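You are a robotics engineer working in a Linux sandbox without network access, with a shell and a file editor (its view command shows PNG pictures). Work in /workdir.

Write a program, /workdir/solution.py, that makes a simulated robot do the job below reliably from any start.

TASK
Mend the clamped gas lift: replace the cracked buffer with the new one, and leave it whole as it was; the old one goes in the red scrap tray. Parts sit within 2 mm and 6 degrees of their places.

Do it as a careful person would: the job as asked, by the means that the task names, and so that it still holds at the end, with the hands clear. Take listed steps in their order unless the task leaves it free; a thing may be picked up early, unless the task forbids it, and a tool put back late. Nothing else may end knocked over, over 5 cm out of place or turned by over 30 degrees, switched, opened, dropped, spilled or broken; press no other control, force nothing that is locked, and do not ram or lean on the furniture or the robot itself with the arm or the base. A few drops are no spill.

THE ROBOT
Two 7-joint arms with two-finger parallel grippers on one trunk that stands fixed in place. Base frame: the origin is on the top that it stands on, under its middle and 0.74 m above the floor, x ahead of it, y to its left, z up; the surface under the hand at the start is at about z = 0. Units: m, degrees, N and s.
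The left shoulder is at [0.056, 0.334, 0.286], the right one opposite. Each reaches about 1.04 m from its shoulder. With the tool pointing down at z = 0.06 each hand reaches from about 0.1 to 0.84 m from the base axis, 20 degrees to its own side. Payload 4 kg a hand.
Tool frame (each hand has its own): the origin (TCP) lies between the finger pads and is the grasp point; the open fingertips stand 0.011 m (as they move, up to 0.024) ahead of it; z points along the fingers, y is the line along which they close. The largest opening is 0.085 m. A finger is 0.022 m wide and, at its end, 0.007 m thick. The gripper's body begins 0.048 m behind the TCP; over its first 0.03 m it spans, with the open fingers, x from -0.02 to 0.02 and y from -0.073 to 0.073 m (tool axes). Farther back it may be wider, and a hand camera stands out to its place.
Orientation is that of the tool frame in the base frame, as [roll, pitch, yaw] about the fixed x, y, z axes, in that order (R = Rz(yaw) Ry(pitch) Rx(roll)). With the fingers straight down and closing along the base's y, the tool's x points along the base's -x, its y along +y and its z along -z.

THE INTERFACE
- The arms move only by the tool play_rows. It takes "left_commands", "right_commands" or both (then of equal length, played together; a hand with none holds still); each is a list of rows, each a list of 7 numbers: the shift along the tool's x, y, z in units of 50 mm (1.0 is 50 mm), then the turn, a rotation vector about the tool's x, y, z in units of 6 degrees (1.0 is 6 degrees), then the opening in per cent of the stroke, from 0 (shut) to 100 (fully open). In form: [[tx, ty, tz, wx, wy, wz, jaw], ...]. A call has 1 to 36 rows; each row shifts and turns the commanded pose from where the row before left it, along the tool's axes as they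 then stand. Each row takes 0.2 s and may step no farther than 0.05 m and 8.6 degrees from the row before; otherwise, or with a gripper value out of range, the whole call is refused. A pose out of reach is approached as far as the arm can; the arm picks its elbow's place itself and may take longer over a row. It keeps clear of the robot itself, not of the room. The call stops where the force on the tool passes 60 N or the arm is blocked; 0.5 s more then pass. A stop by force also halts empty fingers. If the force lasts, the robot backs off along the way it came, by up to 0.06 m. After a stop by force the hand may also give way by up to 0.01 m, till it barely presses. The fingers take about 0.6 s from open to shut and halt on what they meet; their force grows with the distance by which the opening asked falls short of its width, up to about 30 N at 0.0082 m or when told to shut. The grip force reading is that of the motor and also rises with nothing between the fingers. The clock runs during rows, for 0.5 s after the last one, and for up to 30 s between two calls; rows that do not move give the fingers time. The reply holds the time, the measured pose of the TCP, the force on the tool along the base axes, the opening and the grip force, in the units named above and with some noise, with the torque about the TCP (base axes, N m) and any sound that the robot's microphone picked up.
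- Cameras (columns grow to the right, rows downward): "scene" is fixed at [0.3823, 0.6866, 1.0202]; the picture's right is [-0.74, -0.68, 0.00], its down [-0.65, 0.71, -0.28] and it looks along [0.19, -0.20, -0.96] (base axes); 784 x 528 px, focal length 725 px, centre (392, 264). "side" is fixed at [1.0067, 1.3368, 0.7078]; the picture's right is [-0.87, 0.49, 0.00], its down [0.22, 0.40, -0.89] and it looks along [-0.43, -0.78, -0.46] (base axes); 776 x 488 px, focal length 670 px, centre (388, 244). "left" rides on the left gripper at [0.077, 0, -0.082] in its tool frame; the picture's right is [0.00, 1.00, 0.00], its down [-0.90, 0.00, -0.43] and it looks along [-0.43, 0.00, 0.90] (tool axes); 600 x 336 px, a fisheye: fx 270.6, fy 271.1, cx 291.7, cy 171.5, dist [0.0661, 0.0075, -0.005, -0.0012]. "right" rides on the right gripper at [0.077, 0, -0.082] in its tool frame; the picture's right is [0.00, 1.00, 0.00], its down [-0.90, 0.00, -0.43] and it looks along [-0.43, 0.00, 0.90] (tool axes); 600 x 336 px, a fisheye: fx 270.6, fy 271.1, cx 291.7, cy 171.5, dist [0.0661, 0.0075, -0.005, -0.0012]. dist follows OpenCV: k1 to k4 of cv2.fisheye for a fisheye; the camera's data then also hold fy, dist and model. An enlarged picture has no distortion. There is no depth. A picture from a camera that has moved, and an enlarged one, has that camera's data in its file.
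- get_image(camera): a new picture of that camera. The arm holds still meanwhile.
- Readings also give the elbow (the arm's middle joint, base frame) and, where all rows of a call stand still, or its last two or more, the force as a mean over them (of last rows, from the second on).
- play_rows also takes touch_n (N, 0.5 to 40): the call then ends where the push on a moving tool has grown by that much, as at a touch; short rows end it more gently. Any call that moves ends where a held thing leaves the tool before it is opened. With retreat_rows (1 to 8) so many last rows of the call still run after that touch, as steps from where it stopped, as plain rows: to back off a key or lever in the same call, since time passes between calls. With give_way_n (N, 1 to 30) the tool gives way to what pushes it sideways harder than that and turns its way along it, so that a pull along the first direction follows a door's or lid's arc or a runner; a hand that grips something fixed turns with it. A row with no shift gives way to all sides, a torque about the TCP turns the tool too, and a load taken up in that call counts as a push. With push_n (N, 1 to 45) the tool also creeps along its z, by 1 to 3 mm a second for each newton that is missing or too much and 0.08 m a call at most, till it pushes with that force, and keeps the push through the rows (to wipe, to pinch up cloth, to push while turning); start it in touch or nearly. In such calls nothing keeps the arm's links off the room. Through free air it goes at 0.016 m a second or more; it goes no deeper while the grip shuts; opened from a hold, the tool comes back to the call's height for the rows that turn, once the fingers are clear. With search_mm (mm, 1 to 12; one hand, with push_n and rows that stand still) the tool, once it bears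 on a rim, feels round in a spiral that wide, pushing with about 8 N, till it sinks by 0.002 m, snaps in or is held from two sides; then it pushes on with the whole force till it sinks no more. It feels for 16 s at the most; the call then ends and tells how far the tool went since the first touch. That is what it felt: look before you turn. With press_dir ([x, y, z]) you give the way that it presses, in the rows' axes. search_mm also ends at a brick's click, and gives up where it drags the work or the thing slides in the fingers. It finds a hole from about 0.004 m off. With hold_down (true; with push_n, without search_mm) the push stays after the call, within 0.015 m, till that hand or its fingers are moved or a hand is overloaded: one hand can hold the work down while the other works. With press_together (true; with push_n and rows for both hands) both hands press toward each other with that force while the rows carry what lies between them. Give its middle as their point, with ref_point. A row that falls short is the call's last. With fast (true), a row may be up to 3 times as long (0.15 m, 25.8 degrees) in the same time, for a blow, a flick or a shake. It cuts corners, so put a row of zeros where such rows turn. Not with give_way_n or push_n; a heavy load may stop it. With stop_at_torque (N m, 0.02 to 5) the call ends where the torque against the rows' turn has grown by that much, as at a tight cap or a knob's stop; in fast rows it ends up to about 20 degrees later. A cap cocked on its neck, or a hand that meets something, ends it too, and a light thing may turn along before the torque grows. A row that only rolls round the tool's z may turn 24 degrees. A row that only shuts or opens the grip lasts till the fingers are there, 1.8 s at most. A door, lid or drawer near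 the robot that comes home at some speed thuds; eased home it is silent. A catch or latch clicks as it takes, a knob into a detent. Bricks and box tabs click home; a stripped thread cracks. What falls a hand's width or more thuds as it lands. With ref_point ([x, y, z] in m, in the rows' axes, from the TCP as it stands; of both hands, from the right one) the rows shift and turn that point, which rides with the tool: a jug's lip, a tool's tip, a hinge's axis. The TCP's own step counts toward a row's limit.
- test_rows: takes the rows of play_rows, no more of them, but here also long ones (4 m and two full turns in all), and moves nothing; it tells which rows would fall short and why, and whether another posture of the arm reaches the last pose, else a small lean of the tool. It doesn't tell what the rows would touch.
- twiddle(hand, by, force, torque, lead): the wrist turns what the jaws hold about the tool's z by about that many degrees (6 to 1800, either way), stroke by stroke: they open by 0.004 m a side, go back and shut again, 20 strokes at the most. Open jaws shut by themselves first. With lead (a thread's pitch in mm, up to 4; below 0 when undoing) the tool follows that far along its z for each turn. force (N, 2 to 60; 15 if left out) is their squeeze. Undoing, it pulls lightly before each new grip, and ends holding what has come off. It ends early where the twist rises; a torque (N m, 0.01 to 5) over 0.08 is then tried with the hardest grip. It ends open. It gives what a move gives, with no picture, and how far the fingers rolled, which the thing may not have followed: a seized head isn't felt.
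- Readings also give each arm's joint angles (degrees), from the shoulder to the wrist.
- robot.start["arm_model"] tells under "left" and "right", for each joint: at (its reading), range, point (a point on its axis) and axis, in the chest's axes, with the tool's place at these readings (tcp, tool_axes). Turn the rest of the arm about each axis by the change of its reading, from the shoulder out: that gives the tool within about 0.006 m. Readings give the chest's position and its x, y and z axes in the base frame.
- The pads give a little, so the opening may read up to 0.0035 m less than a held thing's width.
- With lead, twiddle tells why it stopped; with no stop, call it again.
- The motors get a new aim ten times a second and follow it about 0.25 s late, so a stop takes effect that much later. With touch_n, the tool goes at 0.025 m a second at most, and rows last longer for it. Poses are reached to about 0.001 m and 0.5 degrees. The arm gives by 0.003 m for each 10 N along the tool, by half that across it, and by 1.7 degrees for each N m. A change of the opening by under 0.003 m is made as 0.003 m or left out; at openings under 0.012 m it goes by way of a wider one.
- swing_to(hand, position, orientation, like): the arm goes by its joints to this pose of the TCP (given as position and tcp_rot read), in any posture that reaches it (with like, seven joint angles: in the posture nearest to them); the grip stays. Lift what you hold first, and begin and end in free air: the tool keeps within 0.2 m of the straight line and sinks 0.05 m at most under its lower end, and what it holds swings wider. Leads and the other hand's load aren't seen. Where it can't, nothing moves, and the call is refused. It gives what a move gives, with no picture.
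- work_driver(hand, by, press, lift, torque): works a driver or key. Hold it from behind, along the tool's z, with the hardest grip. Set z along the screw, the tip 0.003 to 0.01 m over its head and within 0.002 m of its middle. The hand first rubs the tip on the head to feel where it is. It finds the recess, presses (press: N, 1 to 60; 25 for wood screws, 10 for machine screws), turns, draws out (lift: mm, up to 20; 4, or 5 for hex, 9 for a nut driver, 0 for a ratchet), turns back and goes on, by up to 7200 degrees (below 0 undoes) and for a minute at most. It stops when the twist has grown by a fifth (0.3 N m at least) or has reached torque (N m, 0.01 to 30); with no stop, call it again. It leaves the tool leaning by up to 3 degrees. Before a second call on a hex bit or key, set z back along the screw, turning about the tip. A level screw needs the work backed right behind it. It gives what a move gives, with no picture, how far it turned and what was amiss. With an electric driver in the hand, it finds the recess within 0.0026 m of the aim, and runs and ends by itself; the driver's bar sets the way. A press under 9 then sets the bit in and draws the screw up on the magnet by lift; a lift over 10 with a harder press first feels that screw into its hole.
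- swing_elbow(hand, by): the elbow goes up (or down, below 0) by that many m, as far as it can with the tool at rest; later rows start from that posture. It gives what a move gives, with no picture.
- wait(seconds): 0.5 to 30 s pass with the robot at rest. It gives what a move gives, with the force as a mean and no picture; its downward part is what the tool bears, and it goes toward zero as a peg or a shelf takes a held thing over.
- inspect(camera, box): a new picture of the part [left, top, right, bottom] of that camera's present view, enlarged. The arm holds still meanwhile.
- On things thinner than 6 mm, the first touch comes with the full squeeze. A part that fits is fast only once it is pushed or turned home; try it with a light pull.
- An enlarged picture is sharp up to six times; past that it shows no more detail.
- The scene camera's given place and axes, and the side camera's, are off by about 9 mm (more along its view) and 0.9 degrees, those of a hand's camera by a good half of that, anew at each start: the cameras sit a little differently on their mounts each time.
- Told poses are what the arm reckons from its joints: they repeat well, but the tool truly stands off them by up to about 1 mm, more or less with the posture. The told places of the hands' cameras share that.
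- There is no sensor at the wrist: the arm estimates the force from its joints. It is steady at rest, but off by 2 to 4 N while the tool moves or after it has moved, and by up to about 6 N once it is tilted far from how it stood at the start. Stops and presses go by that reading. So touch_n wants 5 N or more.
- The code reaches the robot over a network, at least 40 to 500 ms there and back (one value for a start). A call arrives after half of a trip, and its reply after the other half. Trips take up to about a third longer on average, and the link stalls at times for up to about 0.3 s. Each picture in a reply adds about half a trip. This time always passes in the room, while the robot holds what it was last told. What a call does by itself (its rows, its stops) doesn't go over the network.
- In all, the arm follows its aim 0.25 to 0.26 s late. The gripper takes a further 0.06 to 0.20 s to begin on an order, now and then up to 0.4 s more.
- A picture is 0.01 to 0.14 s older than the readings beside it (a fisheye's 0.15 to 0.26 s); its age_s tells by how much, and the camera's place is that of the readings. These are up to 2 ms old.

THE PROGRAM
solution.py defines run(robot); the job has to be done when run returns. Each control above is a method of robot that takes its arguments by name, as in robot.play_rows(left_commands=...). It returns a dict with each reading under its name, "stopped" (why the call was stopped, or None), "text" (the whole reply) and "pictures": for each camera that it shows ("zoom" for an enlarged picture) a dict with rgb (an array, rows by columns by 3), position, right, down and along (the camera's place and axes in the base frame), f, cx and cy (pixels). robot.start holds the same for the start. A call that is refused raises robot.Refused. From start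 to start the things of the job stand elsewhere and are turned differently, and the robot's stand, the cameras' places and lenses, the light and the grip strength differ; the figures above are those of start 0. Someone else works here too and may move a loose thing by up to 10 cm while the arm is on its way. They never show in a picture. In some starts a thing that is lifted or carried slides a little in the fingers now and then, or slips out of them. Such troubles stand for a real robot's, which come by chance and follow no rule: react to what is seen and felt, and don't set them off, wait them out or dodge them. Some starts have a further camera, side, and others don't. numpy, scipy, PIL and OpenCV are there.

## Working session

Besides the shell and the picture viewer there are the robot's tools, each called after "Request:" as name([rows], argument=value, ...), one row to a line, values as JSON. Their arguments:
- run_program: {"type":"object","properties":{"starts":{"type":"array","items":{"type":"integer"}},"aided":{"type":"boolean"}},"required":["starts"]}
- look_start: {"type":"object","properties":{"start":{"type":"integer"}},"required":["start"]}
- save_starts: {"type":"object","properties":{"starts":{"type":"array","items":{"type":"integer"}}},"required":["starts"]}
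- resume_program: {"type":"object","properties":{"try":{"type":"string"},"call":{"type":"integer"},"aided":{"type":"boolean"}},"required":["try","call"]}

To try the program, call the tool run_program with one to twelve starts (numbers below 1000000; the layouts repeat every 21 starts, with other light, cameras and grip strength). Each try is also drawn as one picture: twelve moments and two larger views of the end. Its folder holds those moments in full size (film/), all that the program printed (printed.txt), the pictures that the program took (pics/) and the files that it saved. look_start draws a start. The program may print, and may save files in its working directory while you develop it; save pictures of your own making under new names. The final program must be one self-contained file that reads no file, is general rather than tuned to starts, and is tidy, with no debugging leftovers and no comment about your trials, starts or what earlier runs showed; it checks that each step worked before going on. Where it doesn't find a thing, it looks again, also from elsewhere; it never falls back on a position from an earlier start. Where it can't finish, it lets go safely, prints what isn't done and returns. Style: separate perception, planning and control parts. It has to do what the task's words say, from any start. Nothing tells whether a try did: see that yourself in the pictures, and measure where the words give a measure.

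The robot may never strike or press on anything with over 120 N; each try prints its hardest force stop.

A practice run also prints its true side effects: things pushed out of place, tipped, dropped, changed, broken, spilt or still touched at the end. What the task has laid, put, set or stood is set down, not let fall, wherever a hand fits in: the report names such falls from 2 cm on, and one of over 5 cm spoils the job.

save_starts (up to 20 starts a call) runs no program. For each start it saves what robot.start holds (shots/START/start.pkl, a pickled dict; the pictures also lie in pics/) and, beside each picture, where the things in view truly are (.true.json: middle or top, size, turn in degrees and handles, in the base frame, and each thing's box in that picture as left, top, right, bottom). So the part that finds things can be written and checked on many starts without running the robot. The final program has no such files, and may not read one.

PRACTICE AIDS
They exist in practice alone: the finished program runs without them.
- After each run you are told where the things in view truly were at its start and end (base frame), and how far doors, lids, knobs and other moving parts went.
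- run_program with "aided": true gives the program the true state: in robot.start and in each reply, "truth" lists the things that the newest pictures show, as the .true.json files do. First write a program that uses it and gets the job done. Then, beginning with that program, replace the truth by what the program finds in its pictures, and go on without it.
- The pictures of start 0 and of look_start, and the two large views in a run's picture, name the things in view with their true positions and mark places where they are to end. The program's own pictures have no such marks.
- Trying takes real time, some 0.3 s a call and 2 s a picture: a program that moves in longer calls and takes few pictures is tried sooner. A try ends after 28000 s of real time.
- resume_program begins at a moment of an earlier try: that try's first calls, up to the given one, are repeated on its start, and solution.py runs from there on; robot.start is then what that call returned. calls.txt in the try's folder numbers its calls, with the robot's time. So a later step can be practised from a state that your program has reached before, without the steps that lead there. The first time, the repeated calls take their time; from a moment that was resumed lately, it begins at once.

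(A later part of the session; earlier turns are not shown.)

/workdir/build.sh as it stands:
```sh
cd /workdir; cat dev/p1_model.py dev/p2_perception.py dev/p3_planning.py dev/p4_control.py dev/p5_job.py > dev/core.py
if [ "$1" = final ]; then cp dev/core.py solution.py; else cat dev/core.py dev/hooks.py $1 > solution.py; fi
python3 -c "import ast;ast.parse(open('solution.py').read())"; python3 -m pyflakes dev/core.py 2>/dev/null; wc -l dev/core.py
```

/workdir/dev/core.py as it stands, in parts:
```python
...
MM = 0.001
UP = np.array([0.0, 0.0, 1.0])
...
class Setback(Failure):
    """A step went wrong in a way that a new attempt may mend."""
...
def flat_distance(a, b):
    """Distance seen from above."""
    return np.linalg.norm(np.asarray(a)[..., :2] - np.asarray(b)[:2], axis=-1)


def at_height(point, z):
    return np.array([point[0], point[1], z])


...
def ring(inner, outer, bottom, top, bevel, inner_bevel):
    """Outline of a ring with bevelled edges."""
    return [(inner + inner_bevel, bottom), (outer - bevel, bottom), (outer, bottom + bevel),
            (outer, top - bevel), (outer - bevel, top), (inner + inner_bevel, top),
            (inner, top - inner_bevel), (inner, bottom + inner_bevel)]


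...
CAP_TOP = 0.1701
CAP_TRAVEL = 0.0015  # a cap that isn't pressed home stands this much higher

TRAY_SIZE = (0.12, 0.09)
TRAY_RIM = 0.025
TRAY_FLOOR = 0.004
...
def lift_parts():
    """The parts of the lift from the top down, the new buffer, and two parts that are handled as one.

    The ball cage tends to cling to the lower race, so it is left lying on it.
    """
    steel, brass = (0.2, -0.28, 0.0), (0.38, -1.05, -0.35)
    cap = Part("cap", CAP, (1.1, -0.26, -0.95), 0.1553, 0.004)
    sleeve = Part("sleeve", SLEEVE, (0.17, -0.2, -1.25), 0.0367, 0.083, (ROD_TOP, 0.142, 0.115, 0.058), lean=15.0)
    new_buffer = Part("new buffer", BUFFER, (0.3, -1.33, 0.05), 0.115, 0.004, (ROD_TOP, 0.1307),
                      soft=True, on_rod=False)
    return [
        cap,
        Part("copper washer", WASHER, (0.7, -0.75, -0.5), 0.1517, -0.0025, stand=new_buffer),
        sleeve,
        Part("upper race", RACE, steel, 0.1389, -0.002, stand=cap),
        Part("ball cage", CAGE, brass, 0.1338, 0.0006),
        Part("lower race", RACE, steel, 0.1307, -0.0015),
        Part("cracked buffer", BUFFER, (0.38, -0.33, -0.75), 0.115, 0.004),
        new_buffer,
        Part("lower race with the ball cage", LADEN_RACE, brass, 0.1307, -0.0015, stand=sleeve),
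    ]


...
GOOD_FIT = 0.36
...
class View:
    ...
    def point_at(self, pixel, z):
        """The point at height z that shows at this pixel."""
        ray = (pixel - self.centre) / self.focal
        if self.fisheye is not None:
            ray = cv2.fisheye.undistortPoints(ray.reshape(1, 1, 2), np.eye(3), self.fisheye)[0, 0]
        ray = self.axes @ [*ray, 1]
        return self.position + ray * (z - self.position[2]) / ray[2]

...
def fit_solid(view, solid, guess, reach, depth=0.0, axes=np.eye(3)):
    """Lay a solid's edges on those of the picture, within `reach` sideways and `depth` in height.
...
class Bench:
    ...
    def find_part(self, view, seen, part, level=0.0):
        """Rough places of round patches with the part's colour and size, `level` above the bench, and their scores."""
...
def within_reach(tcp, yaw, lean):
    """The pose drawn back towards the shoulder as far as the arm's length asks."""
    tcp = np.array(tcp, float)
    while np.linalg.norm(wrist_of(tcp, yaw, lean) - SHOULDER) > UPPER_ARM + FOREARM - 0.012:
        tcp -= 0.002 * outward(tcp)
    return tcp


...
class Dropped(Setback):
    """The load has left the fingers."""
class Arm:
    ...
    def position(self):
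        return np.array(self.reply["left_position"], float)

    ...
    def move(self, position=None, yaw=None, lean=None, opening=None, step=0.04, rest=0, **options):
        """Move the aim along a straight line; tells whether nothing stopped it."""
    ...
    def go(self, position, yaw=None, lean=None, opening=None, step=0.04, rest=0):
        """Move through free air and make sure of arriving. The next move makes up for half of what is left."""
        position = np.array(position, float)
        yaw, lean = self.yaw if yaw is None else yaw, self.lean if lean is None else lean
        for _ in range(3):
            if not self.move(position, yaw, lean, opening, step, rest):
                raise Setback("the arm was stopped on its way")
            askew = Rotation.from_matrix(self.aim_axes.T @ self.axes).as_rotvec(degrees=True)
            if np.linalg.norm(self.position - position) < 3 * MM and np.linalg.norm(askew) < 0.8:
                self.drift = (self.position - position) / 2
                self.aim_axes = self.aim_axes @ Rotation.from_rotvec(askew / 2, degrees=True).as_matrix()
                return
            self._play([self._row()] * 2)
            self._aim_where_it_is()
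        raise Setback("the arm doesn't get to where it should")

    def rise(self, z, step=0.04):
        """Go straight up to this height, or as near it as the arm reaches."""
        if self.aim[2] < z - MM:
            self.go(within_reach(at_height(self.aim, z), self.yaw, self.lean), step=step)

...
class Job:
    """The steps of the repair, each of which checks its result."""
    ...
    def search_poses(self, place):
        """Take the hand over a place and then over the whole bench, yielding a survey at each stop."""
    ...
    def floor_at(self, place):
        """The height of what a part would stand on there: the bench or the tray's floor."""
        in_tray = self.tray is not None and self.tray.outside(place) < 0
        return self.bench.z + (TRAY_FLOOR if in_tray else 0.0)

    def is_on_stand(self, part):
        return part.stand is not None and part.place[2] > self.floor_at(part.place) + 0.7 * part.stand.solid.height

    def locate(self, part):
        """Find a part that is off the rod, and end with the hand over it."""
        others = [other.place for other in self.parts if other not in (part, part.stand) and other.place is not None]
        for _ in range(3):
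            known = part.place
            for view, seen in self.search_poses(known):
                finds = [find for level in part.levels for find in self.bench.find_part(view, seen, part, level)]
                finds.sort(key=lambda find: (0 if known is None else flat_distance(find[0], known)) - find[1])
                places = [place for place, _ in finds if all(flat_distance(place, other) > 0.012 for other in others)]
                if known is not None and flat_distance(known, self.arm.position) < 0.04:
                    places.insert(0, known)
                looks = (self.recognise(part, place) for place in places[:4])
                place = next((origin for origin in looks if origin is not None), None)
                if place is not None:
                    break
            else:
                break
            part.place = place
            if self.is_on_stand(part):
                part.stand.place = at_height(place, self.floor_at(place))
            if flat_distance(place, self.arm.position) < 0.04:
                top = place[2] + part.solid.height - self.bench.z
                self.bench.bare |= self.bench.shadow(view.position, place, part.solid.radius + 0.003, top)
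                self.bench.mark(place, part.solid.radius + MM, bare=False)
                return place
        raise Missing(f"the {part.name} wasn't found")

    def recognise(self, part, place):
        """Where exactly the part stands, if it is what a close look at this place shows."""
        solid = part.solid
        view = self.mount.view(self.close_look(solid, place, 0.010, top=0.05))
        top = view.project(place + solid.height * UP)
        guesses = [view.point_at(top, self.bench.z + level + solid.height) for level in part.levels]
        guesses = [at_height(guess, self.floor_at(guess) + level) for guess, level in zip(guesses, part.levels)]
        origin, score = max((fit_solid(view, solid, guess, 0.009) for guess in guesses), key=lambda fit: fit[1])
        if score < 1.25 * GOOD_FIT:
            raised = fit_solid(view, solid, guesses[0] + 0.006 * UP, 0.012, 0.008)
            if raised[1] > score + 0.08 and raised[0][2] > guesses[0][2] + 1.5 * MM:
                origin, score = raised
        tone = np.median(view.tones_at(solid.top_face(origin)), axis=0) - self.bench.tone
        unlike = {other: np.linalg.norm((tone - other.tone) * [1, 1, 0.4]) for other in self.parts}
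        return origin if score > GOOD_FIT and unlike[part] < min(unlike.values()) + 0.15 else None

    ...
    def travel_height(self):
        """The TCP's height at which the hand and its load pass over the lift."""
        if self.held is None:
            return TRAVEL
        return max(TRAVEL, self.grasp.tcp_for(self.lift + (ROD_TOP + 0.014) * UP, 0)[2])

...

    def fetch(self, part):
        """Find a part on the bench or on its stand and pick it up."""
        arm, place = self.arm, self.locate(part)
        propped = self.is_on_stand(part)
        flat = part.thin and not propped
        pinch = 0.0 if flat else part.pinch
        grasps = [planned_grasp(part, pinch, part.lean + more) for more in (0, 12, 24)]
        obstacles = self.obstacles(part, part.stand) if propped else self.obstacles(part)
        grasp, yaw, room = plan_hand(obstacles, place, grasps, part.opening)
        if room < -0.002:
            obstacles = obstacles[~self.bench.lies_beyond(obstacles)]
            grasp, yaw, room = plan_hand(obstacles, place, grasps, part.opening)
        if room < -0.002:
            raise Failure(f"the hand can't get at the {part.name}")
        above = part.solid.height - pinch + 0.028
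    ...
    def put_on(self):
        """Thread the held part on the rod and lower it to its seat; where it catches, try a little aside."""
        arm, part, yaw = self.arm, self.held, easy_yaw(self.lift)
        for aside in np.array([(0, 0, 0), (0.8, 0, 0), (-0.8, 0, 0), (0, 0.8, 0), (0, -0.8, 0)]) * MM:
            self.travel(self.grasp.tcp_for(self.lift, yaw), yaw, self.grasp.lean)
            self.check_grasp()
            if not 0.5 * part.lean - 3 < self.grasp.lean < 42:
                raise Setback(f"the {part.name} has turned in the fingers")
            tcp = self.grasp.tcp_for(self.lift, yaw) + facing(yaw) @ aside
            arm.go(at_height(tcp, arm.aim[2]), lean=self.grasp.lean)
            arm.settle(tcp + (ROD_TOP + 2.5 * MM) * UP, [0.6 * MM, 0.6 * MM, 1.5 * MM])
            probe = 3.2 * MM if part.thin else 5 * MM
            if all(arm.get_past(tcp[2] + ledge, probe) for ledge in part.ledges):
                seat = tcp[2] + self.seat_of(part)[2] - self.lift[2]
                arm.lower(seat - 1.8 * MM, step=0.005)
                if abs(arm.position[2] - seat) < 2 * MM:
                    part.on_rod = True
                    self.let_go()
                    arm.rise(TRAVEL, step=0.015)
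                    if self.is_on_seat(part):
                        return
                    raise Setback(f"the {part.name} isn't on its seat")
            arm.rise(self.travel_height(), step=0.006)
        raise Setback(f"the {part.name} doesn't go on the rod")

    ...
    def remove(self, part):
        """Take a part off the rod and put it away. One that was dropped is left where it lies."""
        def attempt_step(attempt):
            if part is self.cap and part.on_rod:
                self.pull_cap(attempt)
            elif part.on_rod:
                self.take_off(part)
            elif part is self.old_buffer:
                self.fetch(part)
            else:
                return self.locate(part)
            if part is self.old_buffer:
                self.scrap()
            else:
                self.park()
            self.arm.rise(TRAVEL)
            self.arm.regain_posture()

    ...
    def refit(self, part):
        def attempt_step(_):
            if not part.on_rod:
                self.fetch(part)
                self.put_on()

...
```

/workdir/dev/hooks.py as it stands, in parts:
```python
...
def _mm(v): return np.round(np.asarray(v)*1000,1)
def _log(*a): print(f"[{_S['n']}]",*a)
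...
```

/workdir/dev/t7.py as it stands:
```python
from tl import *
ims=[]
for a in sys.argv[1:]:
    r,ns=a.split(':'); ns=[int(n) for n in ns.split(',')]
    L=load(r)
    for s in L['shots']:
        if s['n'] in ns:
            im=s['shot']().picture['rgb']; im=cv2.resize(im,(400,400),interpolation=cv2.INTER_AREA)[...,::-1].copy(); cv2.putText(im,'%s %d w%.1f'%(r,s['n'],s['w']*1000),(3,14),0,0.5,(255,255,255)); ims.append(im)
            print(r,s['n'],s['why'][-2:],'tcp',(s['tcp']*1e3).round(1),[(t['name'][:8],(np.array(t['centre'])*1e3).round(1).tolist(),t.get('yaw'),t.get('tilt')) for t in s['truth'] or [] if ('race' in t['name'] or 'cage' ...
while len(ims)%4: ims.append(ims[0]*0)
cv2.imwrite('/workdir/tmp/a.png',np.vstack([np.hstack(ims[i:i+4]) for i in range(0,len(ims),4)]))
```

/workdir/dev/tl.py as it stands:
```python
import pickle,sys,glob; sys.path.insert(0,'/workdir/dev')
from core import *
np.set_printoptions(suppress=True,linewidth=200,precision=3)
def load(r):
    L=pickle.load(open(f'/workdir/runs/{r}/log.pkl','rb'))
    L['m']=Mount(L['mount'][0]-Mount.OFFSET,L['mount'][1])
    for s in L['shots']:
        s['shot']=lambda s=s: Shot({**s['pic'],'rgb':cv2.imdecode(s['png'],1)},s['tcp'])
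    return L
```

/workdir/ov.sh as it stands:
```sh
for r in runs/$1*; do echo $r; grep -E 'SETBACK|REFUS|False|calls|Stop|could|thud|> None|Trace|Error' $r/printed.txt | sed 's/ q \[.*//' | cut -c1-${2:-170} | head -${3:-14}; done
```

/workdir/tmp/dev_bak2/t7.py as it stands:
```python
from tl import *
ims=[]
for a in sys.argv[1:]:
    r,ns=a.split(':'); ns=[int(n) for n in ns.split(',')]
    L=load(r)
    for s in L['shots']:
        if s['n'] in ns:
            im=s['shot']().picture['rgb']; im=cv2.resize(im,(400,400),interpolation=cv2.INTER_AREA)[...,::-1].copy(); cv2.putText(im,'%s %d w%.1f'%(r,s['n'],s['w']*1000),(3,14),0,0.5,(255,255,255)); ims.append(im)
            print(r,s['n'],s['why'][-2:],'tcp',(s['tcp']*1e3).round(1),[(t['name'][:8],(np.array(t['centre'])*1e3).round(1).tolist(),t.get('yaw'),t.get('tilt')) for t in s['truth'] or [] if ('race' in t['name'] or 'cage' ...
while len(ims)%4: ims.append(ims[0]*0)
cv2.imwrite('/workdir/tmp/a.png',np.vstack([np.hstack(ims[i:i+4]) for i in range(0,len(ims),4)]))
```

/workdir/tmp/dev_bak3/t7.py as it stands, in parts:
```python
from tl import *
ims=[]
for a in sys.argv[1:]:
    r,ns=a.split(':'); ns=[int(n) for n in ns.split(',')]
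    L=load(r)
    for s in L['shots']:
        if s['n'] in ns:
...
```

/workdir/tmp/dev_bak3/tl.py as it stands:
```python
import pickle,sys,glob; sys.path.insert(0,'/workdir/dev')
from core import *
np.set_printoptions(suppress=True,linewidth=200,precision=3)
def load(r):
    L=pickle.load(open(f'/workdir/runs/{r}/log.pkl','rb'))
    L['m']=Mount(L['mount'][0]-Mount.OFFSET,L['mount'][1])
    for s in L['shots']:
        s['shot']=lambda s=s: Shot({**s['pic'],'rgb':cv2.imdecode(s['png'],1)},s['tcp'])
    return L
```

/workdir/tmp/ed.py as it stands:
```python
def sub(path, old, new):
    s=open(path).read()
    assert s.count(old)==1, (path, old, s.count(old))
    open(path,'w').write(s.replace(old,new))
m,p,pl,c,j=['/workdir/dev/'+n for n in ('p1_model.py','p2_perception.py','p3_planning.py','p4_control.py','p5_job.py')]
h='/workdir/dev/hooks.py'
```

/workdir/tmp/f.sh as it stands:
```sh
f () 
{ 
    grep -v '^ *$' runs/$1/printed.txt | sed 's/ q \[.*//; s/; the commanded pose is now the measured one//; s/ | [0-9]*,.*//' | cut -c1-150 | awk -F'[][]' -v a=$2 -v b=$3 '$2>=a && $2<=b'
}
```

```bash
cd /workdir/tmp; cat > e4.py <<'E'
from ed import *
sub(m,'''CAP_TRAVEL = 0.0015  # a cap that isn't pressed home stands this much higher
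''','''CAP_TRAVEL = 0.0015  # a cap that isn't pressed home stands this much higher

STAND_PINCH = -0.0035  # on its stand, a ring is taken with the fingertips this far past it
''')
sub(m,'LADEN_RACE, brass, 0.1307, -0.0015, stand=sleeve)','LADEN_RACE, brass, 0.1307, -0.002, stand=sleeve)')
sub(j,'''        others = [other.place for other in self.parts if other not in (part, part.stand) and other.place is not None]
        for _ in range(3):
            known = part.place
            for view, seen in self.search_poses(known):
                finds = [find for level in part.levels for find in self.bench.find_part(view, seen, part, level)]
                finds.sort(key=lambda find: (0 if known is None else flat_distance(find[0], known)) - find[1])
                places = [place for place, _ in finds if all(flat_distance(place, other) > 0.012 for other in others)]
                if known is not None and flat_distance(known, self.arm.position) < 0.04:
                    places.insert(0, known)
                looks = (self.recognise(part, place) for place in places[:4])
''','''        for _ in range(3):
            known = part.place
            for view, seen in self.search_poses(known):
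                looks = (self.recognise(part, place) for place in self.likely_places(part, view, seen))
''')
sub(j,'''    def locate(self, part):
''','''    def likely_places(self, part, view, seen):
        """The places in a view that are worth a close look for the part, the likeliest first."""
        known = part.place
        if known is not None and flat_distance(known, self.arm.position) < 0.04:
            yield known
        twins = [other.place for other in self.parts
                 if other is not part and other.solid is part.solid and other.place is not None]
        for level in part.levels:
            finds = [(score - (0 if known is None else flat_distance(place, known)), place)
                     for place, score in self.bench.find_part(view, seen, part, level)
                     if all(flat_distance(place, twin) > 0.012 for twin in twins)]
            yield from [place for _, place in sorted(finds, key=lambda find: -find[0])[:3]]

    def locate(self, part):
''')
sub(j,'''            raised = fit_solid(view, solid, guesses[0] + 0.006 * UP, 0.012, 0.008)
            if raised[1] > score + 0.08 and raised[0][2] > guesses[0][2] + 1.5 * MM:
                origin, score = raised
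''','''            raised = fit_solid(view, solid, view.point_at(top, guesses[0][2] + 0.01 + solid.height) - solid.height * UP,
                               0.012, 0.012)
            if raised[1] > score + 0.08 and raised[0][2] > guesses[0][2] + 1.5 * MM:
                origin, score = raised
        if score > 1.5 * GOOD_FIT and part.place is not None and np.linalg.norm(origin - part.place) < 0.005:
            return origin  # where it was left, its shape will do: glare can hide its colour
''')
sub(j,'''    def fetch(self, part):
        """Find a part on the bench or on its stand and pick it up."""
        arm, place = self.arm, self.locate(part)
        propped = self.is_on_stand(part)
        flat = part.thin and not propped
        pinch = 0.0 if flat else part.pinch
''','''    def fetch(self, part, attempt):
        """Find a part and pick it up. Every other attempt allows for something wider under a ring."""
        arm, place = self.arm, self.locate(part)
        propped = self.is_on_stand(part)
        flat = part.thin and place[2] < self.floor_at(place) + 0.004
        pinch = part.pinch
        if part.thin:
            pinch = 0.0 if flat or attempt in (3, 5) else STAND_PINCH
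''')
sub(j,'''                self.fetch(part)
            else:''','''                self.fetch(part, attempt)
            else:''')
sub(j,'''        def attempt_step(_):
            if not part.on_rod:
                self.fetch(part)''','''        def attempt_step(attempt):
            if not part.on_rod:
                self.fetch(part, attempt)''')
sub(j,'''        def attempt_step(_):
            if washer.stand is self.new_buffer and self.is_on_stand(washer):
                self.fetch(washer)''','''        def attempt_step(attempt):
            if washer.stand is self.new_buffer and self.is_on_stand(washer):
                self.fetch(washer, attempt)''')
sub(j,'''            if not 0.5 * part.lean - 3 < self.grasp.lean < 42:
                raise Setback(f"the {part.name} has turned in the fingers")
''','''            if not (-15 if part.thin else 0.5 * part.lean - 3) < self.grasp.lean < 42:
                raise Setback(f"the {part.name} has turned in the fingers")
            self.grasp.lean = max(self.grasp.lean, -2)  # a ring goes on a little aslant too
''')
sub(j,'''                if abs(arm.position[2] - seat) < 2 * MM:
''','''                if -2 * MM < arm.position[2] - seat < (2 * MM - STAND_PINCH if part.thin else 2 * MM):
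''')
E
python3 e4.py; cd ..; cat > dev/x2.py <<'E'

# ---- injected drops (development only)
import zlib as _z
_travel=Job.travel
_D={'plan':None,'count':{}}
def _inj(j,place,yaw,lean,opening=None):
    if _D['plan'] is None:
        _D['rng']=rng=np.random.default_rng(_z.crc32(j.robot.start['pictures']['left']['rgb'].tobytes()))
        _D['plan']={'lower race with the ball cage':rng.integers(2),'copper washer':rng.integers(4),'upper race':rng.integers(3)}
        _log('PLAN',_D['plan'])
    arm=j.arm
    if j.held is not None and flat_distance(place,arm.aim)>0.06:
        n=j.held.name; k=_D['count'].get(n,0); _D['count'][n]=k+1
        if _D['plan'].get(n)==k:
            z=j.travel_height(); arm.rise(z)
            f=_D['rng'].uniform(0.2,0.85); a=arm.aim.copy(); b=within_reach(at_height(place,z),yaw,lean)
            keep=arm.opening; arm.load_width=None
            arm.move(a+(b-a)*max(f-0.2,0.01))
            arm.move(a+(b-a)*f,opening=j.held.width+0.008,step=0.012)
            arm.move(opening=keep,rest=3)
            r=j.robot.get_image(camera='scene')
            _log('INJECT',n,_mm(arm.position),[(t['name'][:9],_mm(t['centre']).astype(int).tolist(),t.get('tilt')) for t in r.get('truth',[]) if any(w in t['name'] for w in (('race','cage') if 'race' in n else ('washer',)))])
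            raise Dropped('injected')
    return _travel(j,place,yaw,lean,opening)
Job.travel=_inj
E
sh build.sh dev/x2.py; sed -i 's/SETBACK|REFUS/INJECT|SETBACK|REFUS/' ov.sh
```

```text
1475 dev/core.py
```

Request:
run_program(starts=[5,6,15,17,1,4], aided=true)

```text
start 5: the program ran to its end; ended at 356 s after 192 calls; force stops 0; side effects: none; picture: runs/055_start5/film.png
truly, at the start (base frame, m): new buffer middle [0.48, 0.482, 0.008], turned 168.0 degrees; outer sleeve middle [0.708, 0.508, 0.094], turned -135.0 degrees; copper washer middle [0.708, 0.508, 0.153], turned -135.0 degrees; retaining cap middle [0.708, 0.508, 0.163], turned -135.0 degrees; scrap tray top [0.582, 0.401, 0.004], turned -130.0 degrees; red scrap tray middle [0.582, 0.401, 0.013], turned -130.0 degrees
truly, at the end (base frame, m): new buffer middle [0.708, 0.508, 0.123], turned 29.0 degrees; bearing race middle [0.48, 0.34, 0.002], turned -157.0 degrees; ball cage middle [0.484, 0.285, 0.003], turned 161.0 degrees; bearing race middle [0.568, 0.539, 0.016], turned -126.0 degrees; outer sleeve middle [0.424, 0.296, 0.058], turned -156.0 degrees; copper washer middle [0.589, 0.374, 0.005], turned 109.0 degrees; retaining cap middle [0.569, 0.539, 0.007], turned 141.0 degrees; cracked buffer middle [0.581, 0.401, 0.012], turned -151.0 degrees; scrap tray top [0.582, 0.401, 0.004], turned -130.0 degrees; red scrap tray middle [0.582, 0.401, 0.013], turned -130.0 degrees; leaflet middle [0.686, 0.275, 0.133], turned -135.0 degrees

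start 6: the program ran to its end; ended at 443 s after 231 calls; force stops 0; side effects: none; picture: runs/055_start6/film.png
truly, at the start (base frame, m): new buffer middle [0.645, 0.654, 0.008], turned 101.0 degrees; outer sleeve middle [0.708, 0.508, 0.094], turned -135.0 degrees; copper washer middle [0.708, 0.508, 0.153], turned -135.0 degrees; retaining cap middle [0.708, 0.508, 0.163], turned -135.0 degrees; scrap tray top [0.474, 0.346, 0.004], turned -135.0 degrees; red scrap tray middle [0.474, 0.346, 0.013], turned -135.0 degrees
truly, at the end (base frame, m): new buffer middle [0.708, 0.509, 0.123], turned 107.0 degrees; bearing race middle [0.621, 0.503, 0.004], turned 163.0 degrees; ball cage middle [0.611, 0.484, 0.003], turned 156.0 degrees; bearing race middle [0.607, 0.406, 0.016], turned 143.0 degrees; outer sleeve middle [0.514, 0.483, 0.058], turned -132.0 degrees; copper washer middle [0.538, 0.444, 0.001], turned 11.0 degrees; retaining cap middle [0.608, 0.406, 0.007], turned -128.0 degrees; cracked buffer middle [0.476, 0.345, 0.012], turned -163.0 degrees; scrap tray top [0.475, 0.346, 0.004], turned -135.0 degrees; red scrap tray middle [0.475, 0.346, 0.013], turned -135.0 degrees; leaflet middle [0.727, 0.286, 0.133], turned -132.0 degrees

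start 15: the program ran to its end; ended at 583 s after 328 calls; force stops 0; side effects: none; picture: runs/055_start15/film.png
truly, at the start (base frame, m): new buffer middle [0.494, 0.481, 0.008], turned -172.0 degrees; outer sleeve middle [0.708, 0.508, 0.094], turned -135.0 degrees; copper washer middle [0.708, 0.508, 0.153], turned -135.0 degrees; retaining cap middle [0.708, 0.508, 0.163], turned -135.0 degrees; scrap tray top [0.581, 0.409, 0.004], turned -68.0 degrees
truly, at the end (base frame, m): new buffer middle [0.708, 0.508, 0.123], turned -162.0 degrees; outer sleeve middle [0.707, 0.508, 0.094], turned -137.0 degrees; copper washer middle [0.708, 0.508, 0.153], turned -130.0 degrees; retaining cap middle [0.708, 0.508, 0.163], turned 143.0 degrees; cracked buffer middle [0.582, 0.408, 0.012], turned 83.0 degrees; scrap tray top [0.582, 0.409, 0.004], turned -68.0 degrees; red scrap tray middle [0.582, 0.409, 0.013], turned -68.0 degrees; leaflet middle [0.73, 0.265, 0.133], turned -137.0 degrees

start 17: the program ran to its end; ended at 422 s after 211 calls; force stops 0; side effects: none; picture: runs/055_start17/film.png
truly, at the start (base frame, m): new buffer middle [0.592, 0.596, 0.008], turned 101.0 degrees; outer sleeve middle [0.708, 0.508, 0.094], turned -135.0 degrees; copper washer middle [0.708, 0.508, 0.153], turned -135.0 degrees; retaining cap middle [0.708, 0.508, 0.163], turned -135.0 degrees; scrap tray top [0.594, 0.376, 0.004], turned -130.0 degrees
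truly, at the end (base frame, m): new buffer middle [0.708, 0.508, 0.123], turned -165.0 degrees; bearing race middle [0.63, 0.466, 0.002], turned -145.0 degrees; ball cage middle [0.63, 0.51, 0.003], turned 107.0 degrees; bearing race middle [0.568, 0.537, 0.016], turned -128.0 degrees; outer sleeve middle [0.424, 0.296, 0.058], turned -156.0 degrees; copper washer middle [0.594, 0.375, 0.02], turned -160.0 degrees; retaining cap middle [0.568, 0.537, 0.007], turned 142.0 degrees; cracked buffer middle [0.594, 0.374, 0.012], turned -145.0 degrees; scrap tray top [0.593, 0.375, 0.004], turned -130.0 degrees; red scrap tray middle [0.593, 0.375, 0.013], turned -130.0 degrees; leaflet middle [0.756, 0.289, 0.133], turned -132.0 degrees

start 1: the program ran to its end; ended at 400 s after 255 calls; force stops 0; side effects: none; picture: runs/055_start1/film.png
truly, at the start (base frame, m): new buffer middle [0.617, 0.452, 0.008], turned -166.0 degrees; outer sleeve middle [0.708, 0.508, 0.094], turned -135.0 degrees; copper washer middle [0.708, 0.508, 0.153], turned -135.0 degrees; retaining cap middle [0.708, 0.508, 0.163], turned -135.0 degrees; scrap tray top [0.47, 0.406, 0.004], turned 114.0 degrees; red scrap tray middle [0.47, 0.406, 0.013], turned 114.0 degrees
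truly, at the end (base frame, m): new buffer middle [0.707, 0.508, 0.123], turned -165.0 degrees; bearing race middle [0.505, 0.329, 0.002], turned 14.0 degrees; ball cage middle [0.495, 0.266, 0.118], turned -150.0 degrees; bearing race middle [0.579, 0.476, 0.016], turned -121.0 degrees; outer sleeve middle [0.496, 0.266, 0.058], turned -159.0 degrees; copper washer middle [0.468, 0.406, 0.02], turned 84.0 degrees; retaining cap middle [0.58, 0.475, 0.007], turned 163.0 degrees; cracked buffer middle [0.469, 0.406, 0.012], turned 98.0 degrees; scrap tray top [0.47, 0.406, 0.004], turned 114.0 degrees; red scrap tray middle [0.47, 0.406, 0.013], turned 114.0 degrees; leaflet middle [0.684, 0.235, 0.133], turned -130.0 degrees

start 4: the program ran to its end; ended at 446 s after 248 calls; force stops 0; side effects: none; picture: runs/055_start4/film.png
truly, at the start (base frame, m): new buffer middle [0.596, 0.522, 0.008], turned 144.0 degrees; outer sleeve middle [0.673, 0.473, 0.094], turned -135.0 degrees; copper washer middle [0.673, 0.473, 0.153], turned -135.0 degrees; retaining cap middle [0.673, 0.473, 0.163], turned -135.0 degrees; scrap tray top [0.438, 0.391, 0.004], turned -153.0 degrees; red scrap tray middle [0.438, 0.391, 0.013], turned -153.0 degrees; leaflet middle [0.641, 0.214, 0.133], turned -139.0 degrees
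truly, at the end (base frame, m): new buffer middle [0.673, 0.473, 0.123], turned -176.0 degrees; bearing race middle [0.665, 0.475, 0.142], turned -101.0 degrees; ball cage middle [0.564, 0.457, 0.003], turned 128.0 degrees; bearing race middle [0.617, 0.422, 0.002], turned 5.0 degrees; outer sleeve middle [0.466, 0.279, 0.058], turned -155.0 degrees; copper washer middle [0.617, 0.506, 0.001], turned -83.0 degrees; retaining cap middle [0.566, 0.376, 0.007], turned -129.0 degrees; cracked buffer middle [0.439, 0.39, 0.012], turned 163.0 degrees; scrap tray top [0.438, 0.391, 0.004], turned -153.0 degrees; red scrap tray middle [0.438, 0.391, 0.013], turned -153.0 degrees; leaflet middle [0.641, 0.214, 0.133], turned -139.0 degrees
```

```bash
cd /workdir; sh ov.sh 055 190 16
```

```text
runs/055_start1
[42] SETBACK in move : it left the fingers p [573.4 545.6  45.6] aim [573.4 545.6  45.6] w 0.0
[47]   seen cap [573.4 545.6   0.2] -> None [0.02, 0.02] [-0.0, 0.0, 0.01] | 616,452:1.13 708,690:0.26 742,726:0.26 716,550:0.25
[107]    ! play_rows heard: thud stopped in row 1 (left hand): the held thing left the tool; the commanded pose is now the measured one p [495.6 265.8 173. ] F [1.4, 1.8, 0.8] w 0.0207
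[107] SETBACK in move : it left the fingers p [495.6 265.8 173. ] aim [495.6 265.8 173. ] w 0.0207
[112]   seen lower race with the ball cage [495.6 265.8   0.2] -> None [0.13, 0.15, 0.16] [0.14, -0.15, -1.55] | yaw -31 lean 0 room 12
[113]   seen lower race with the ball cage [614.  450.4   0.2] -> None [0.29, 0.21, 0.38] [0.64, -0.66, -0.95] | 614,450:0.65 582,478:0.29 502,328:0.27
[114]   seen lower race with the ball cage [502.  328.4   0.2] -> None [0.38, 0.14, 0.44] [0.14, -0.2, -0.19] | yaw -31 lean 0 room 12
[115]   seen lower race with the ball cage [582.  478.4   0.2] -> None [0.35, 0.18, 0.37] [0.14, -0.18, -0.21] | yaw -31 lean 0 room 12
[116]   seen lower race with the ball cage [550.  394.4 115.1] -> None [0.29, 0.21, 0.38] [0.64, -0.65, -0.92] |  / 550,394:0.57 494,266:0.32 670,510:0.27 696,446:0.27
[172]   ledge False -0.2 F [-0.4, 0.0, 7.3] settle 
[198] SETBACK in close_on : the fingers didn't close on the lower race with the ball cage p [493.7 265.7 135.2] aim [493.7 266.  135.7] w 0.0352
[209] SETBACK in close_on : the fingers didn't close on the lower race with the ball cage p [493.6 266.3 135.6] aim [494.1 265.8 135.7] w 0.0352
[220] SETBACK in close_on : the fingers didn't close on the lower race with the ball cage p [494.4 266.5 135.9] aim [494.  266.3 135.7] w 0.0352
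[231] SETBACK in close_on : the fingers didn't close on the lower race with the ball cage p [494.5 266.5 139.4] aim [494.4 266.1 139.2] w 0.0352
[242] SETBACK in close_on : the fingers didn't close on the lower race with the ball cage p [494.5 266.6 135.9] aim [494.6 266.5 135.7] w 0.0352
[253] SETBACK in close_on : the fingers didn't close on the lower race with the ball cage p [494.5 266.6 139.5] aim [494.5 266.9 139.2] w 0.0352
runs/055_start15
[79] SETBACK in move : it left the fingers p [707.7 507.9 184.5] aim [707.7 507.9 184.5] w 0.0192
[188]    ! play_rows heard: thud p [565.4 402.6 206.5] F [0.1, -1.9, 0.5] w 0.0337
[190] INJECT lower race with the ball cage [565.7 402.7 206.5] [('bearing r', [531, 375, 2], 0), ('ball cage', [531, 375, 6], 0), ('bearing r', [568, 539, 16], 0)]
[190] SETBACK in put_on : injected p [565.7 402.7 206.5] aim [566. 402. 207.] w 0.0207
[194]   seen lower race with the ball cage [565.7 402.7   1.4] -> None [0.09, 0.14, 0.23] [0.65, -0.66, -0.69] | yaw -28 lean 0 room 12
calls 328 pics 67 cpu 17 real 839
runs/055_start17
[97]    ! play_rows heard: thud p [566.1 395.1 207.7] F [0.7, -0.3, -1.3] w 0.0335
[99] INJECT lower race with the ball cage [566.1 395.  206.6] [('bearing r', [630, 466, 2], 0), ('ball cage', [630, 510, 3], 0), ('bearing r', [568, 537, 16], 0)]
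[99] SETBACK in park : injected p [566.1 395.  206.6] aim [565.9 395.2 207. ] w 0.0205
[103]   seen lower race with the ball cage [566.1 395.    0.4] -> None [0.12, 0.14, 0.12] [1.0, -0.2, -0.99] | yaw -0 lean 0 room 12
[104]   seen lower race with the ball cage [590.1 596.1   0.4] -> None [0.27, 0.2, 0.36] [0.63, -0.6, -0.8] | 590,596:0.58 628,508:0.47 628,464:0.34 570,538:0.31
[174]   seen lower race with the ball cage [629.9 510.3   0.4] -> None [0.47, 0.13] [0.12, -0.51, 0.52] | yaw -230 lean 0 room 4
[174] SETBACK in fetch : the lower race with the ball cage isn't where it was p [630.  510.3  59.7] aim [629.9 510.3  59.8] w 0.0356
[181]   seen lower race with the ball cage [630.  510.2   0.4] -> None [0.46, 0.13] [0.13, -0.53, 0.48] | yaw -230 lean 0 room 4
[181] SETBACK in fetch : the lower race with the ball cage isn't where it was p [629.8 509.9  59.1] aim [630.  510.2  59.8] w 0.0356
[188]   seen lower race with the ball cage [630.2 510.5   0.4] -> None [0.46, 0.12] [0.12, -0.52, 0.51] | yaw -230 lean 0 room 4
[188] SETBACK in fetch : the lower race with the ball cage isn't where it was p [630.  510.5  59.6] aim [630.2 510.5  59.8] w 0.0356
[195]   seen lower race with the ball cage [630.1 510.3   0.4] -> None [0.46, 0.15] [0.13, -0.53, 0.42] | yaw -230 lean 0 room 4
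[195] SETBACK in fetch : the lower race with the ball cage isn't where it was p [629.5 510.8  59.6] aim [630.1 510.3  59.8] w 0.0356
[202]   seen lower race with the ball cage [629.9 510.3   0.4] -> None [0.46, 0.13] [0.12, -0.49, 0.51] | yaw -230 lean 0 room 4
[202] SETBACK in fetch : the lower race with the ball cage isn't where it was p [629.2 509.8  59.5] aim [629.9 510.3  59.8] w 0.0356
[209]   seen lower race with the ball cage [629.9 510.3   0.4] -> None [0.47, 0.13] [0.12, -0.52, 0.51] | yaw -230 lean 0 room 4
runs/055_start4
[52]    ! play_rows heard: thud p [625.  511.7 207. ] F [1.1, -0.4, 0.9] w 0.0369
[54] INJECT copper washer [625.  511.7 207.2] [('copper wa', [617, 506, 1], 180)]
[54] SETBACK in park : injected p [625.  511.7 207.2] aim [624.5 511.8 207. ] w 0.0229
[81]    ! play_rows heard: thud p [622.4 418.6 206.7] F [0.8, 1.3, 1.1] w 0.0335
[83] INJECT upper race [622.7 418.6 207.1] [('bearing r', [672, 473, 133], 0), ('ball cage', [672, 473, 137], 0), ('bearing r', [617, 422, 2], 180)]
[83] SETBACK in park : injected p [622.7 418.6 207.1] aim [622.9 418.8 207. ] w 0.0203
[138]   ledge False 0.3 F [-2.4, -1.4, 8.8] settle 
[167]    ! play_rows heard: thud p [570.2 377.7 207.2] F [0.0, -0.1, 0.6] w 0.0335
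[169] INJECT lower race with the ball cage [569.9 377.4 206.9] [('bearing r', [534, 338, 2], 0), ('ball cage', [540, 335, 6], 0), ('bearing r', [617, 422, 2], 180)]
[169] SETBACK in put_on : injected p [569.9 377.4 206.9] aim [570.2 376.9 207. ] w 0.0208
[173]   seen lower race with the ball cage [569.9 377.4   0.9] -> None [0.24, 0.09, 0.28] [0.7, -0.12, -0.74] | yaw -30 lean 0 room 12
[196]   seat lower race with the ball cage False [0.8 1.8] 0.13
[196] SETBACK in put_on : the lower race with the ball cage isn't on its seat p [672.3 473.  206.9] aim [672.7 473.  207. ] w 0.0853
[198]   seat lower race with the ball cage False [0.6 1.8] 0.13
[201]   seen lower race with the ball cage [672.7 473.    0.9] -> None [0.12, 0.11, 0.12] [0.02, -0.05, -0.48] | yaw -22 lean 0 room 2
[202]   seen lower race with the ball cage [616.7 505.    0.9] -> None [0.24, 0.16, 0.45] [0.63, -0.58, -0.71] | 564,459:0.57 616,505:0.56 616,423:0.35 566,375:0.34
runs/055_start5
[130]    ! play_rows heard: thud p [562.8 425.5 206.1] F [-2.0, 0.3, 0.0] w 0.036
[132] INJECT copper washer [562.5 425.6 206.1] [('copper wa', [589, 374, 5], 180)]
[132] SETBACK in park : injected p [562.5 425.6 206.1] aim [562.6 425.6 207. ] w 0.0232
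[154]   ledge False -0.4 F [-3.9, -1.1, 8.2] settle 
[181]    ! play_rows heard: thud p [526.8 372.9 206.1] F [-0.2, -1.5, 0.6] w 0.0336
[183] INJECT lower race with the ball cage [526.3 372.5 206.6] [('bearing r', [480, 340, 2], 0), ('ball cage', [484, 285, 3], 0), ('bearing r', [568, 539, 16], 1)]
[183] SETBACK in put_on : injected p [526.3 372.5 206.6] aim [526.1 372.3 207. ] w 0.0208
[187]   seen lower race with the ball cage [526.3 372.5   0.1] -> None [0.19, 0.16, 0.2] [1.05, -0.27, -1.37] | yaw -28 lean 0 room 12
Stopped: the hand can't get at the lower race with the ball cage. Not done: fit the lower race and the cage; fit the upper race; fit the sleeve; fit the copper washer; fit the cap; press the
calls 192 pics 40 cpu 13 real 554
runs/055_start6
[98]    ! play_rows heard: thud p [581.5 493.4 206.8] F [2.7, -0.2, 1.7] w 0.0327
[100] INJECT lower race with the ball cage [581.6 493.3 206.8] [('bearing r', [621, 503, 4], 167), ('ball cage', [611, 484, 3], 180), ('bearing r', [607, 406, 16], 2)]
[100] SETBACK in park : injected p [581.6 493.3 206.8] aim [581.6 493.1 207. ] w 0.0209
[104]   seen lower race with the ball cage [581.6 493.3  -0.4] -> None [0.06, 0.07, 0.08] [-0.0, 0.0, -0.18] | yaw -90 lean 0 room 12
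[134]    ! play_rows heard: thud p [515.3 394.9 206.2] F [1.5, 0.3, -0.9] w 0.0369
[136] INJECT copper washer [515.4 395.2 206.4] [('copper wa', [538, 444, 1], 0)]
[136] SETBACK in park : injected p [515.4 395.2 206.4] aim [515.9 394.7 207. ] w 0.0236
[148]    ! play_rows heard: thud stopped in row 4 (left hand): the held thing left the tool; the commanded pose is now the measured one p [645.  654.3 207.1] F [-0.6, -0.1, 0.5] w 0.0
[148] SETBACK in move : it left the fingers p [645.  654.3 207.1] aim [645.  654.3 207.1] w 0.0
[152]   seen new buffer [645.  654.3  -0.4] -> None [0.01, 0.01] [0.0, -0.01, -0.05] | yaw -98 lean 0 room 9
[174]   ledge False 0.2 F [-0.6, -1.3, 8.0] settle 
[194]   seen lower race with the ball cage [610.4 483.6  -0.4] -> None [0.34, 0.1, 0.42] [0.38, -1.09, -0.46] | yaw -127 lean 0 room 1
[194] SETBACK in fetch : the lower race with the ball cage isn't where it was p [609.7 483.1  58.7] aim [610.4 483.6  59. ] w 0.035
[201]   seen lower race with the ball cage [610.3 483.6  -0.4] -> None [0.34, 0.09, 0.42] [0.39, -1.1, -0.48] | yaw -127 lean 0 room 1
[201] SETBACK in fetch : the lower race with the ball cage isn't where it was p [610.2 483.9  59. ] aim [610.3 483.6  59. ] w 0.035
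[208]   seen lower race with the ball cage [610.4 483.7  -0.4] -> None [0.34, 0.13, 0.42] [0.39, -1.08, -0.5] | yaw -127 lean 0 room 2
```

```bash
cd /workdir; . tmp/f.sh; f 055_start1 30 56; echo; f 055_start1 98 125; echo; f 055_start15 68 92; echo; f 055_start6 138 160
```

```text
[30]    ! swing_to p [702.3 510.6 265. ] F [2.2, 4.1, -0.6] w 0.0275
[33] grip cap w 17.7 ask 0.0 g 36.4 z 182.2 settle [-0.4 -0.4  0.4]/2
[34]    ! play_rows heard: pop p [702.9 510.1 228.6] F [1.1, 3.5, 0.6] w 0.0177
[37]    ! swing_to p [703.1 510.1 286.1] F [0.8, 1.6, -0.1] w 0.0177
[42]    ! play_rows stopped in row 4 (left hand): the held thing left the tool p [573.4 545.6  45.6] F [0.2, 1.4, 2.7] w 0.0
[42] SETBACK in move : it left the fingers p [573.4 545.6  45.6] aim [573.4 545.6  45.6] w 0.0
[42] RECOVER cap
[47]   seen cap [573.4 545.6   0.2] -> None [0.02, 0.02] [-0.0, 0.0, 0.01]
[48]   seen cap [578.  474.4   0.2] -> [579.3 475.    0.2] [0.64] [0.86, -0.18, -0.79]
[51]   seen cap [579.3 475.    0.2] -> [579.4 474.7   0.2] [0.66] [0.97, -0.21, -0.92] | yaw -105 lean 12 room 12
[55] grip copper washer w 27.5 ask 23.2 g 21.0 z 173.1 settle [-0.3 -0.3 -0.2]/2

[101] grip lower race with the ball cage w 24.8 ask 20.8 g 17.7 z 153.4 settle [-0.2 -0.3 -0.1]/4
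[105]   seen sleeve [496.  266.4   0.2] -> [495.6 266.2   0.2] [0.39, 0.42] [0.15, -0.19, -1.26] | yaw -7 lean 0 room 12
[107]    ! play_rows heard: thud stopped in row 1 (left hand): the held thing left the tool p [495.6 265.8 173. ] F [1.4, 1.8, 0.8] w 0.0207
[107] SETBACK in move : it left the fingers p [495.6 265.8 173. ] aim [495.6 265.8 173. ] w 0.0207
[107] RECOVER lower race with the ball cage
[112]   seen lower race with the ball cage [495.6 265.8   0.2] -> None [0.13, 0.15, 0.16] [0.14, -0.15, -1.55] | yaw -31 lean 0 room 12
[113]   seen lower race with the ball cage [614.  450.4   0.2] -> None [0.29, 0.21, 0.38] [0.64, -0.66, -0.95]
[114]   seen lower race with the ball cage [502.  328.4   0.2] -> None [0.38, 0.14, 0.44] [0.14, -0.2, -0.19] | yaw -31 lean 0 room 12
[115]   seen lower race with the ball cage [582.  478.4   0.2] -> None [0.35, 0.18, 0.37] [0.14, -0.18, -0.21] | yaw -31 lean 0 room 12
[116]   seen lower race with the ball cage [550.  394.4 115.1] -> None [0.29, 0.21, 0.38] [0.64, -0.65, -0.92] |  / 550,394:0.57 494,266:0.32 670,510:
[117]   seen lower race with the ball cage [494.  266.4 115.1] -> [494.2 265.8 115.1] [0.29, 0.44, 0.32] [0.4, -1.16, -0.4] | yaw -31 lean 0 room 12
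[121] grip cracked buffer w 23.6 ask 0.0 g 36.5 z 143.7 settle [ 0.1 -0.2 -0.5]/2
[124]   tray [470.  404.4   0.2] 110 0.70

[71]   set [424.3 296.1   1.4] yaw -28 lean 15 room 12
[78] grip upper race w 24.8 ask 20.8 g 18.1 z 162.7 settle [0.1 0.3 0.1]/4
[79]    ! play_rows stopped in row 4 (left hand): the held thing left the tool p [707.7 507.9 184.5] F [1.1, 0.4, -1.7] w 0.0192
[79] SETBACK in move : it left the fingers p [707.7 507.9 184.5] aim [707.7 507.9 184.5] w 0.0192
[79] RECOVER upper race
[79]   seated dz [-0.5 -0.1 22.1] F [1.1, 0.4, -1.7]
[83]   seat upper race True [0.1 0.2] 0.50
[87] grip upper race w 24.4 ask 20.8 g 18.4 z 162.9 settle [ 0.3 -0.3 -0.3]/2
[89]   seat ball cage True [ 0.2 -0.2] 0.47

[140]   seen new buffer [645.3 654.8  -0.4] -> [644.7 653.9  -0.4] [0.7] [0.32, -1.37, 0.13] | yaw -218 lean 0 room 12
[143]   seen new buffer [644.7 653.9  -0.4] -> [645.  653.7  -0.4] [0.67] [0.32, -1.4, -0.1] | yaw -98 lean 0 room 9
[146] grip new buffer w 17.9 ask 0.0 g 30.7 z 27.7 settle 
[148]    ! play_rows heard: thud stopped in row 4 (left hand): the held thing left the tool p [645.  654.3 207.1] F [-0.6, -0.1, 0.5] w 0.0
[148] SETBACK in move : it left the fingers p [645.  654.3 207.1] aim [645.  654.3 207.1] w 0.0
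[148] RECOVER new buffer
[152]   seen new buffer [645.  654.3  -0.4] -> None [0.01, 0.01] [0.0, -0.01, -0.05] | yaw -98 lean 0 room 9
[153]   seen new buffer [635.8 598.1  -0.4] -> [637.2 598.4  -0.4] [0.7] [0.32, -1.37, 0.15]
[156]   seen new buffer [637.2 598.4  -0.4] -> [637.6 598.4  -0.4] [0.7] [0.32, -1.36, 0.14] | yaw -98 lean 0 room 9
[159]   seen new buffer [637.6 598.4  -0.4] -> [637.7 597.9  -0.4] [0.66] [0.32, -1.43, 0.05] | yaw 2 lean 0 room 12
```

```bash
cd /workdir; . tmp/f.sh; f 055_start4 169 215 | cut -c1-140; grep -h 'seen lower race with' runs/04[89]*/printed.txt runs/055_start15/printed.txt | grep -v None | sed 's/.*-> \[[^]]*\] \[\([^]]*\)\].*/\1/' | tr '\n' ';'; cd dev; python3 t7.py 055_start4:174,177,196 055_start6:105,194 055_start17:105,174 055_start1:117 >/dev/null
```

```text
[169] INJECT lower race with the ball cage [569.9 377.4 206.9] [('bearing r', [534, 338, 2], 0), ('ball cage', [540, 335, 6], 0), ('bearing 
[169] SETBACK in put_on : injected p [569.9 377.4 206.9] aim [570.2 376.9 207. ] w 0.0208
[169] RECOVER lower race with the ball cage
[173]   seen lower race with the ball cage [569.9 377.4   0.9] -> None [0.24, 0.09, 0.28] [0.7, -0.12, -0.74] | yaw -30 lean 0 room 12
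[174]   seen lower race with the ball cage [538.7 335.    0.9] -> [539.7 335.3   0.9] [0.49, 0.17] [0.4, -1.15, -0.43]
[177]   seen lower race with the ball cage [539.7 335.3   0.9] -> [540.4 335.    0.9] [0.49, 0.15] [0.4, -1.14, -0.46] | yaw -30 lean 0 room
[180]   seen lower race with the ball cage [540.4 335.    0.9] -> [540.1 334.5   0.9] [0.47, 0.11] [0.41, -1.18, -0.42] | yaw -22 lean 0 roo
[183] grip lower race with the ball cage w 24.7 ask 20.8 g 16.2 z 24.4 settle 
[187]   grasp [ 0.7 -0.  22.5] -> [ 0.5 -0.  24.2] lean 0.0->0.0 score 0.52 w 24.7
[191]   ledge True -1.7 F [-0.8, 0.0, 5.2] settle [ 0.1 -0.2  0.3]/2
[192]   seated dz [0.9 0.5 5.3] F [-1.4, -0.2, 11.1]
[196]   seat lower race with the ball cage False [0.8 1.8] 0.13
[196] SETBACK in put_on : the lower race with the ball cage isn't on its seat p [672.3 473.  206.9] aim [672.7 473.  207. ] w 0.0853
[196] RECOVER lower race with the ball cage
[198]   seat lower race with the ball cage False [0.6 1.8] 0.13
[201]   seen lower race with the ball cage [672.7 473.    0.9] -> None [0.12, 0.11, 0.12] [0.02, -0.05, -0.48] | yaw -22 lean 0 room 2
[202]   seen lower race with the ball cage [616.7 505.    0.9] -> None [0.24, 0.16, 0.45] [0.63, -0.58, -0.71]
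[203]   seen lower race with the ball cage [564.7 459.    0.9] -> [565.1 459.3   0.9] [0.55, 0.14] [0.38, -1.09, -0.46] | yaw -22 lean 0 roo
[206]   seen lower race with the ball cage [565.1 459.3   0.9] -> [563.9 458.9   0.9] [0.53, 0.12] [0.4, -1.12, -0.53] | yaw -22 lean 0 room
[209]   seen lower race with the ball cage [563.9 458.9   0.9] -> [562.9 458.1   0.9] [0.38, 0.1, 0.48] [0.41, -1.18, -0.47] | yaw -8 lean 0
[213] SETBACK in close_on : the fingers didn't close on the lower race with the ball cage p [563.  458.2  24.4] aim [562.9 458.1  20. ] w 0.
[213] RECOVER lower race with the ball cage
0.31, 0.72;0.31, 0.71;0.32, 0.72;0.28, 0.71;0.32, 0.67;0.29, 0.66;0.29, 0.74;0.24, 0.75;0.31, 0.7;0.27, 0.68;0.29, 0.75;0.24, 0.74;0.33, 0.67;0.27, 0.65;0.32, 0.72;0.28, 0.74;0.33, 0.71;0.31, 0.71;0.3, 0.76;0.27, 0.76;0.32, 0.7;0.31, 0.7;0.33, 0.6;0.32, 0.6;0.3, 0.73;0.26, 0.73;0.34, 0.63;0.3, 0.62;0.33, 0.64;0.29, 0.62;0.3, 0.75;0.26, 0.75;0.3, 0.67;0.27, 0.65;0.28, 0.74;0.25, 0.75;0.34, 0.72;0.32, 0.71;0.64, 0.21;0.63, 0.23;0.36, 0.12, 0.38;
```

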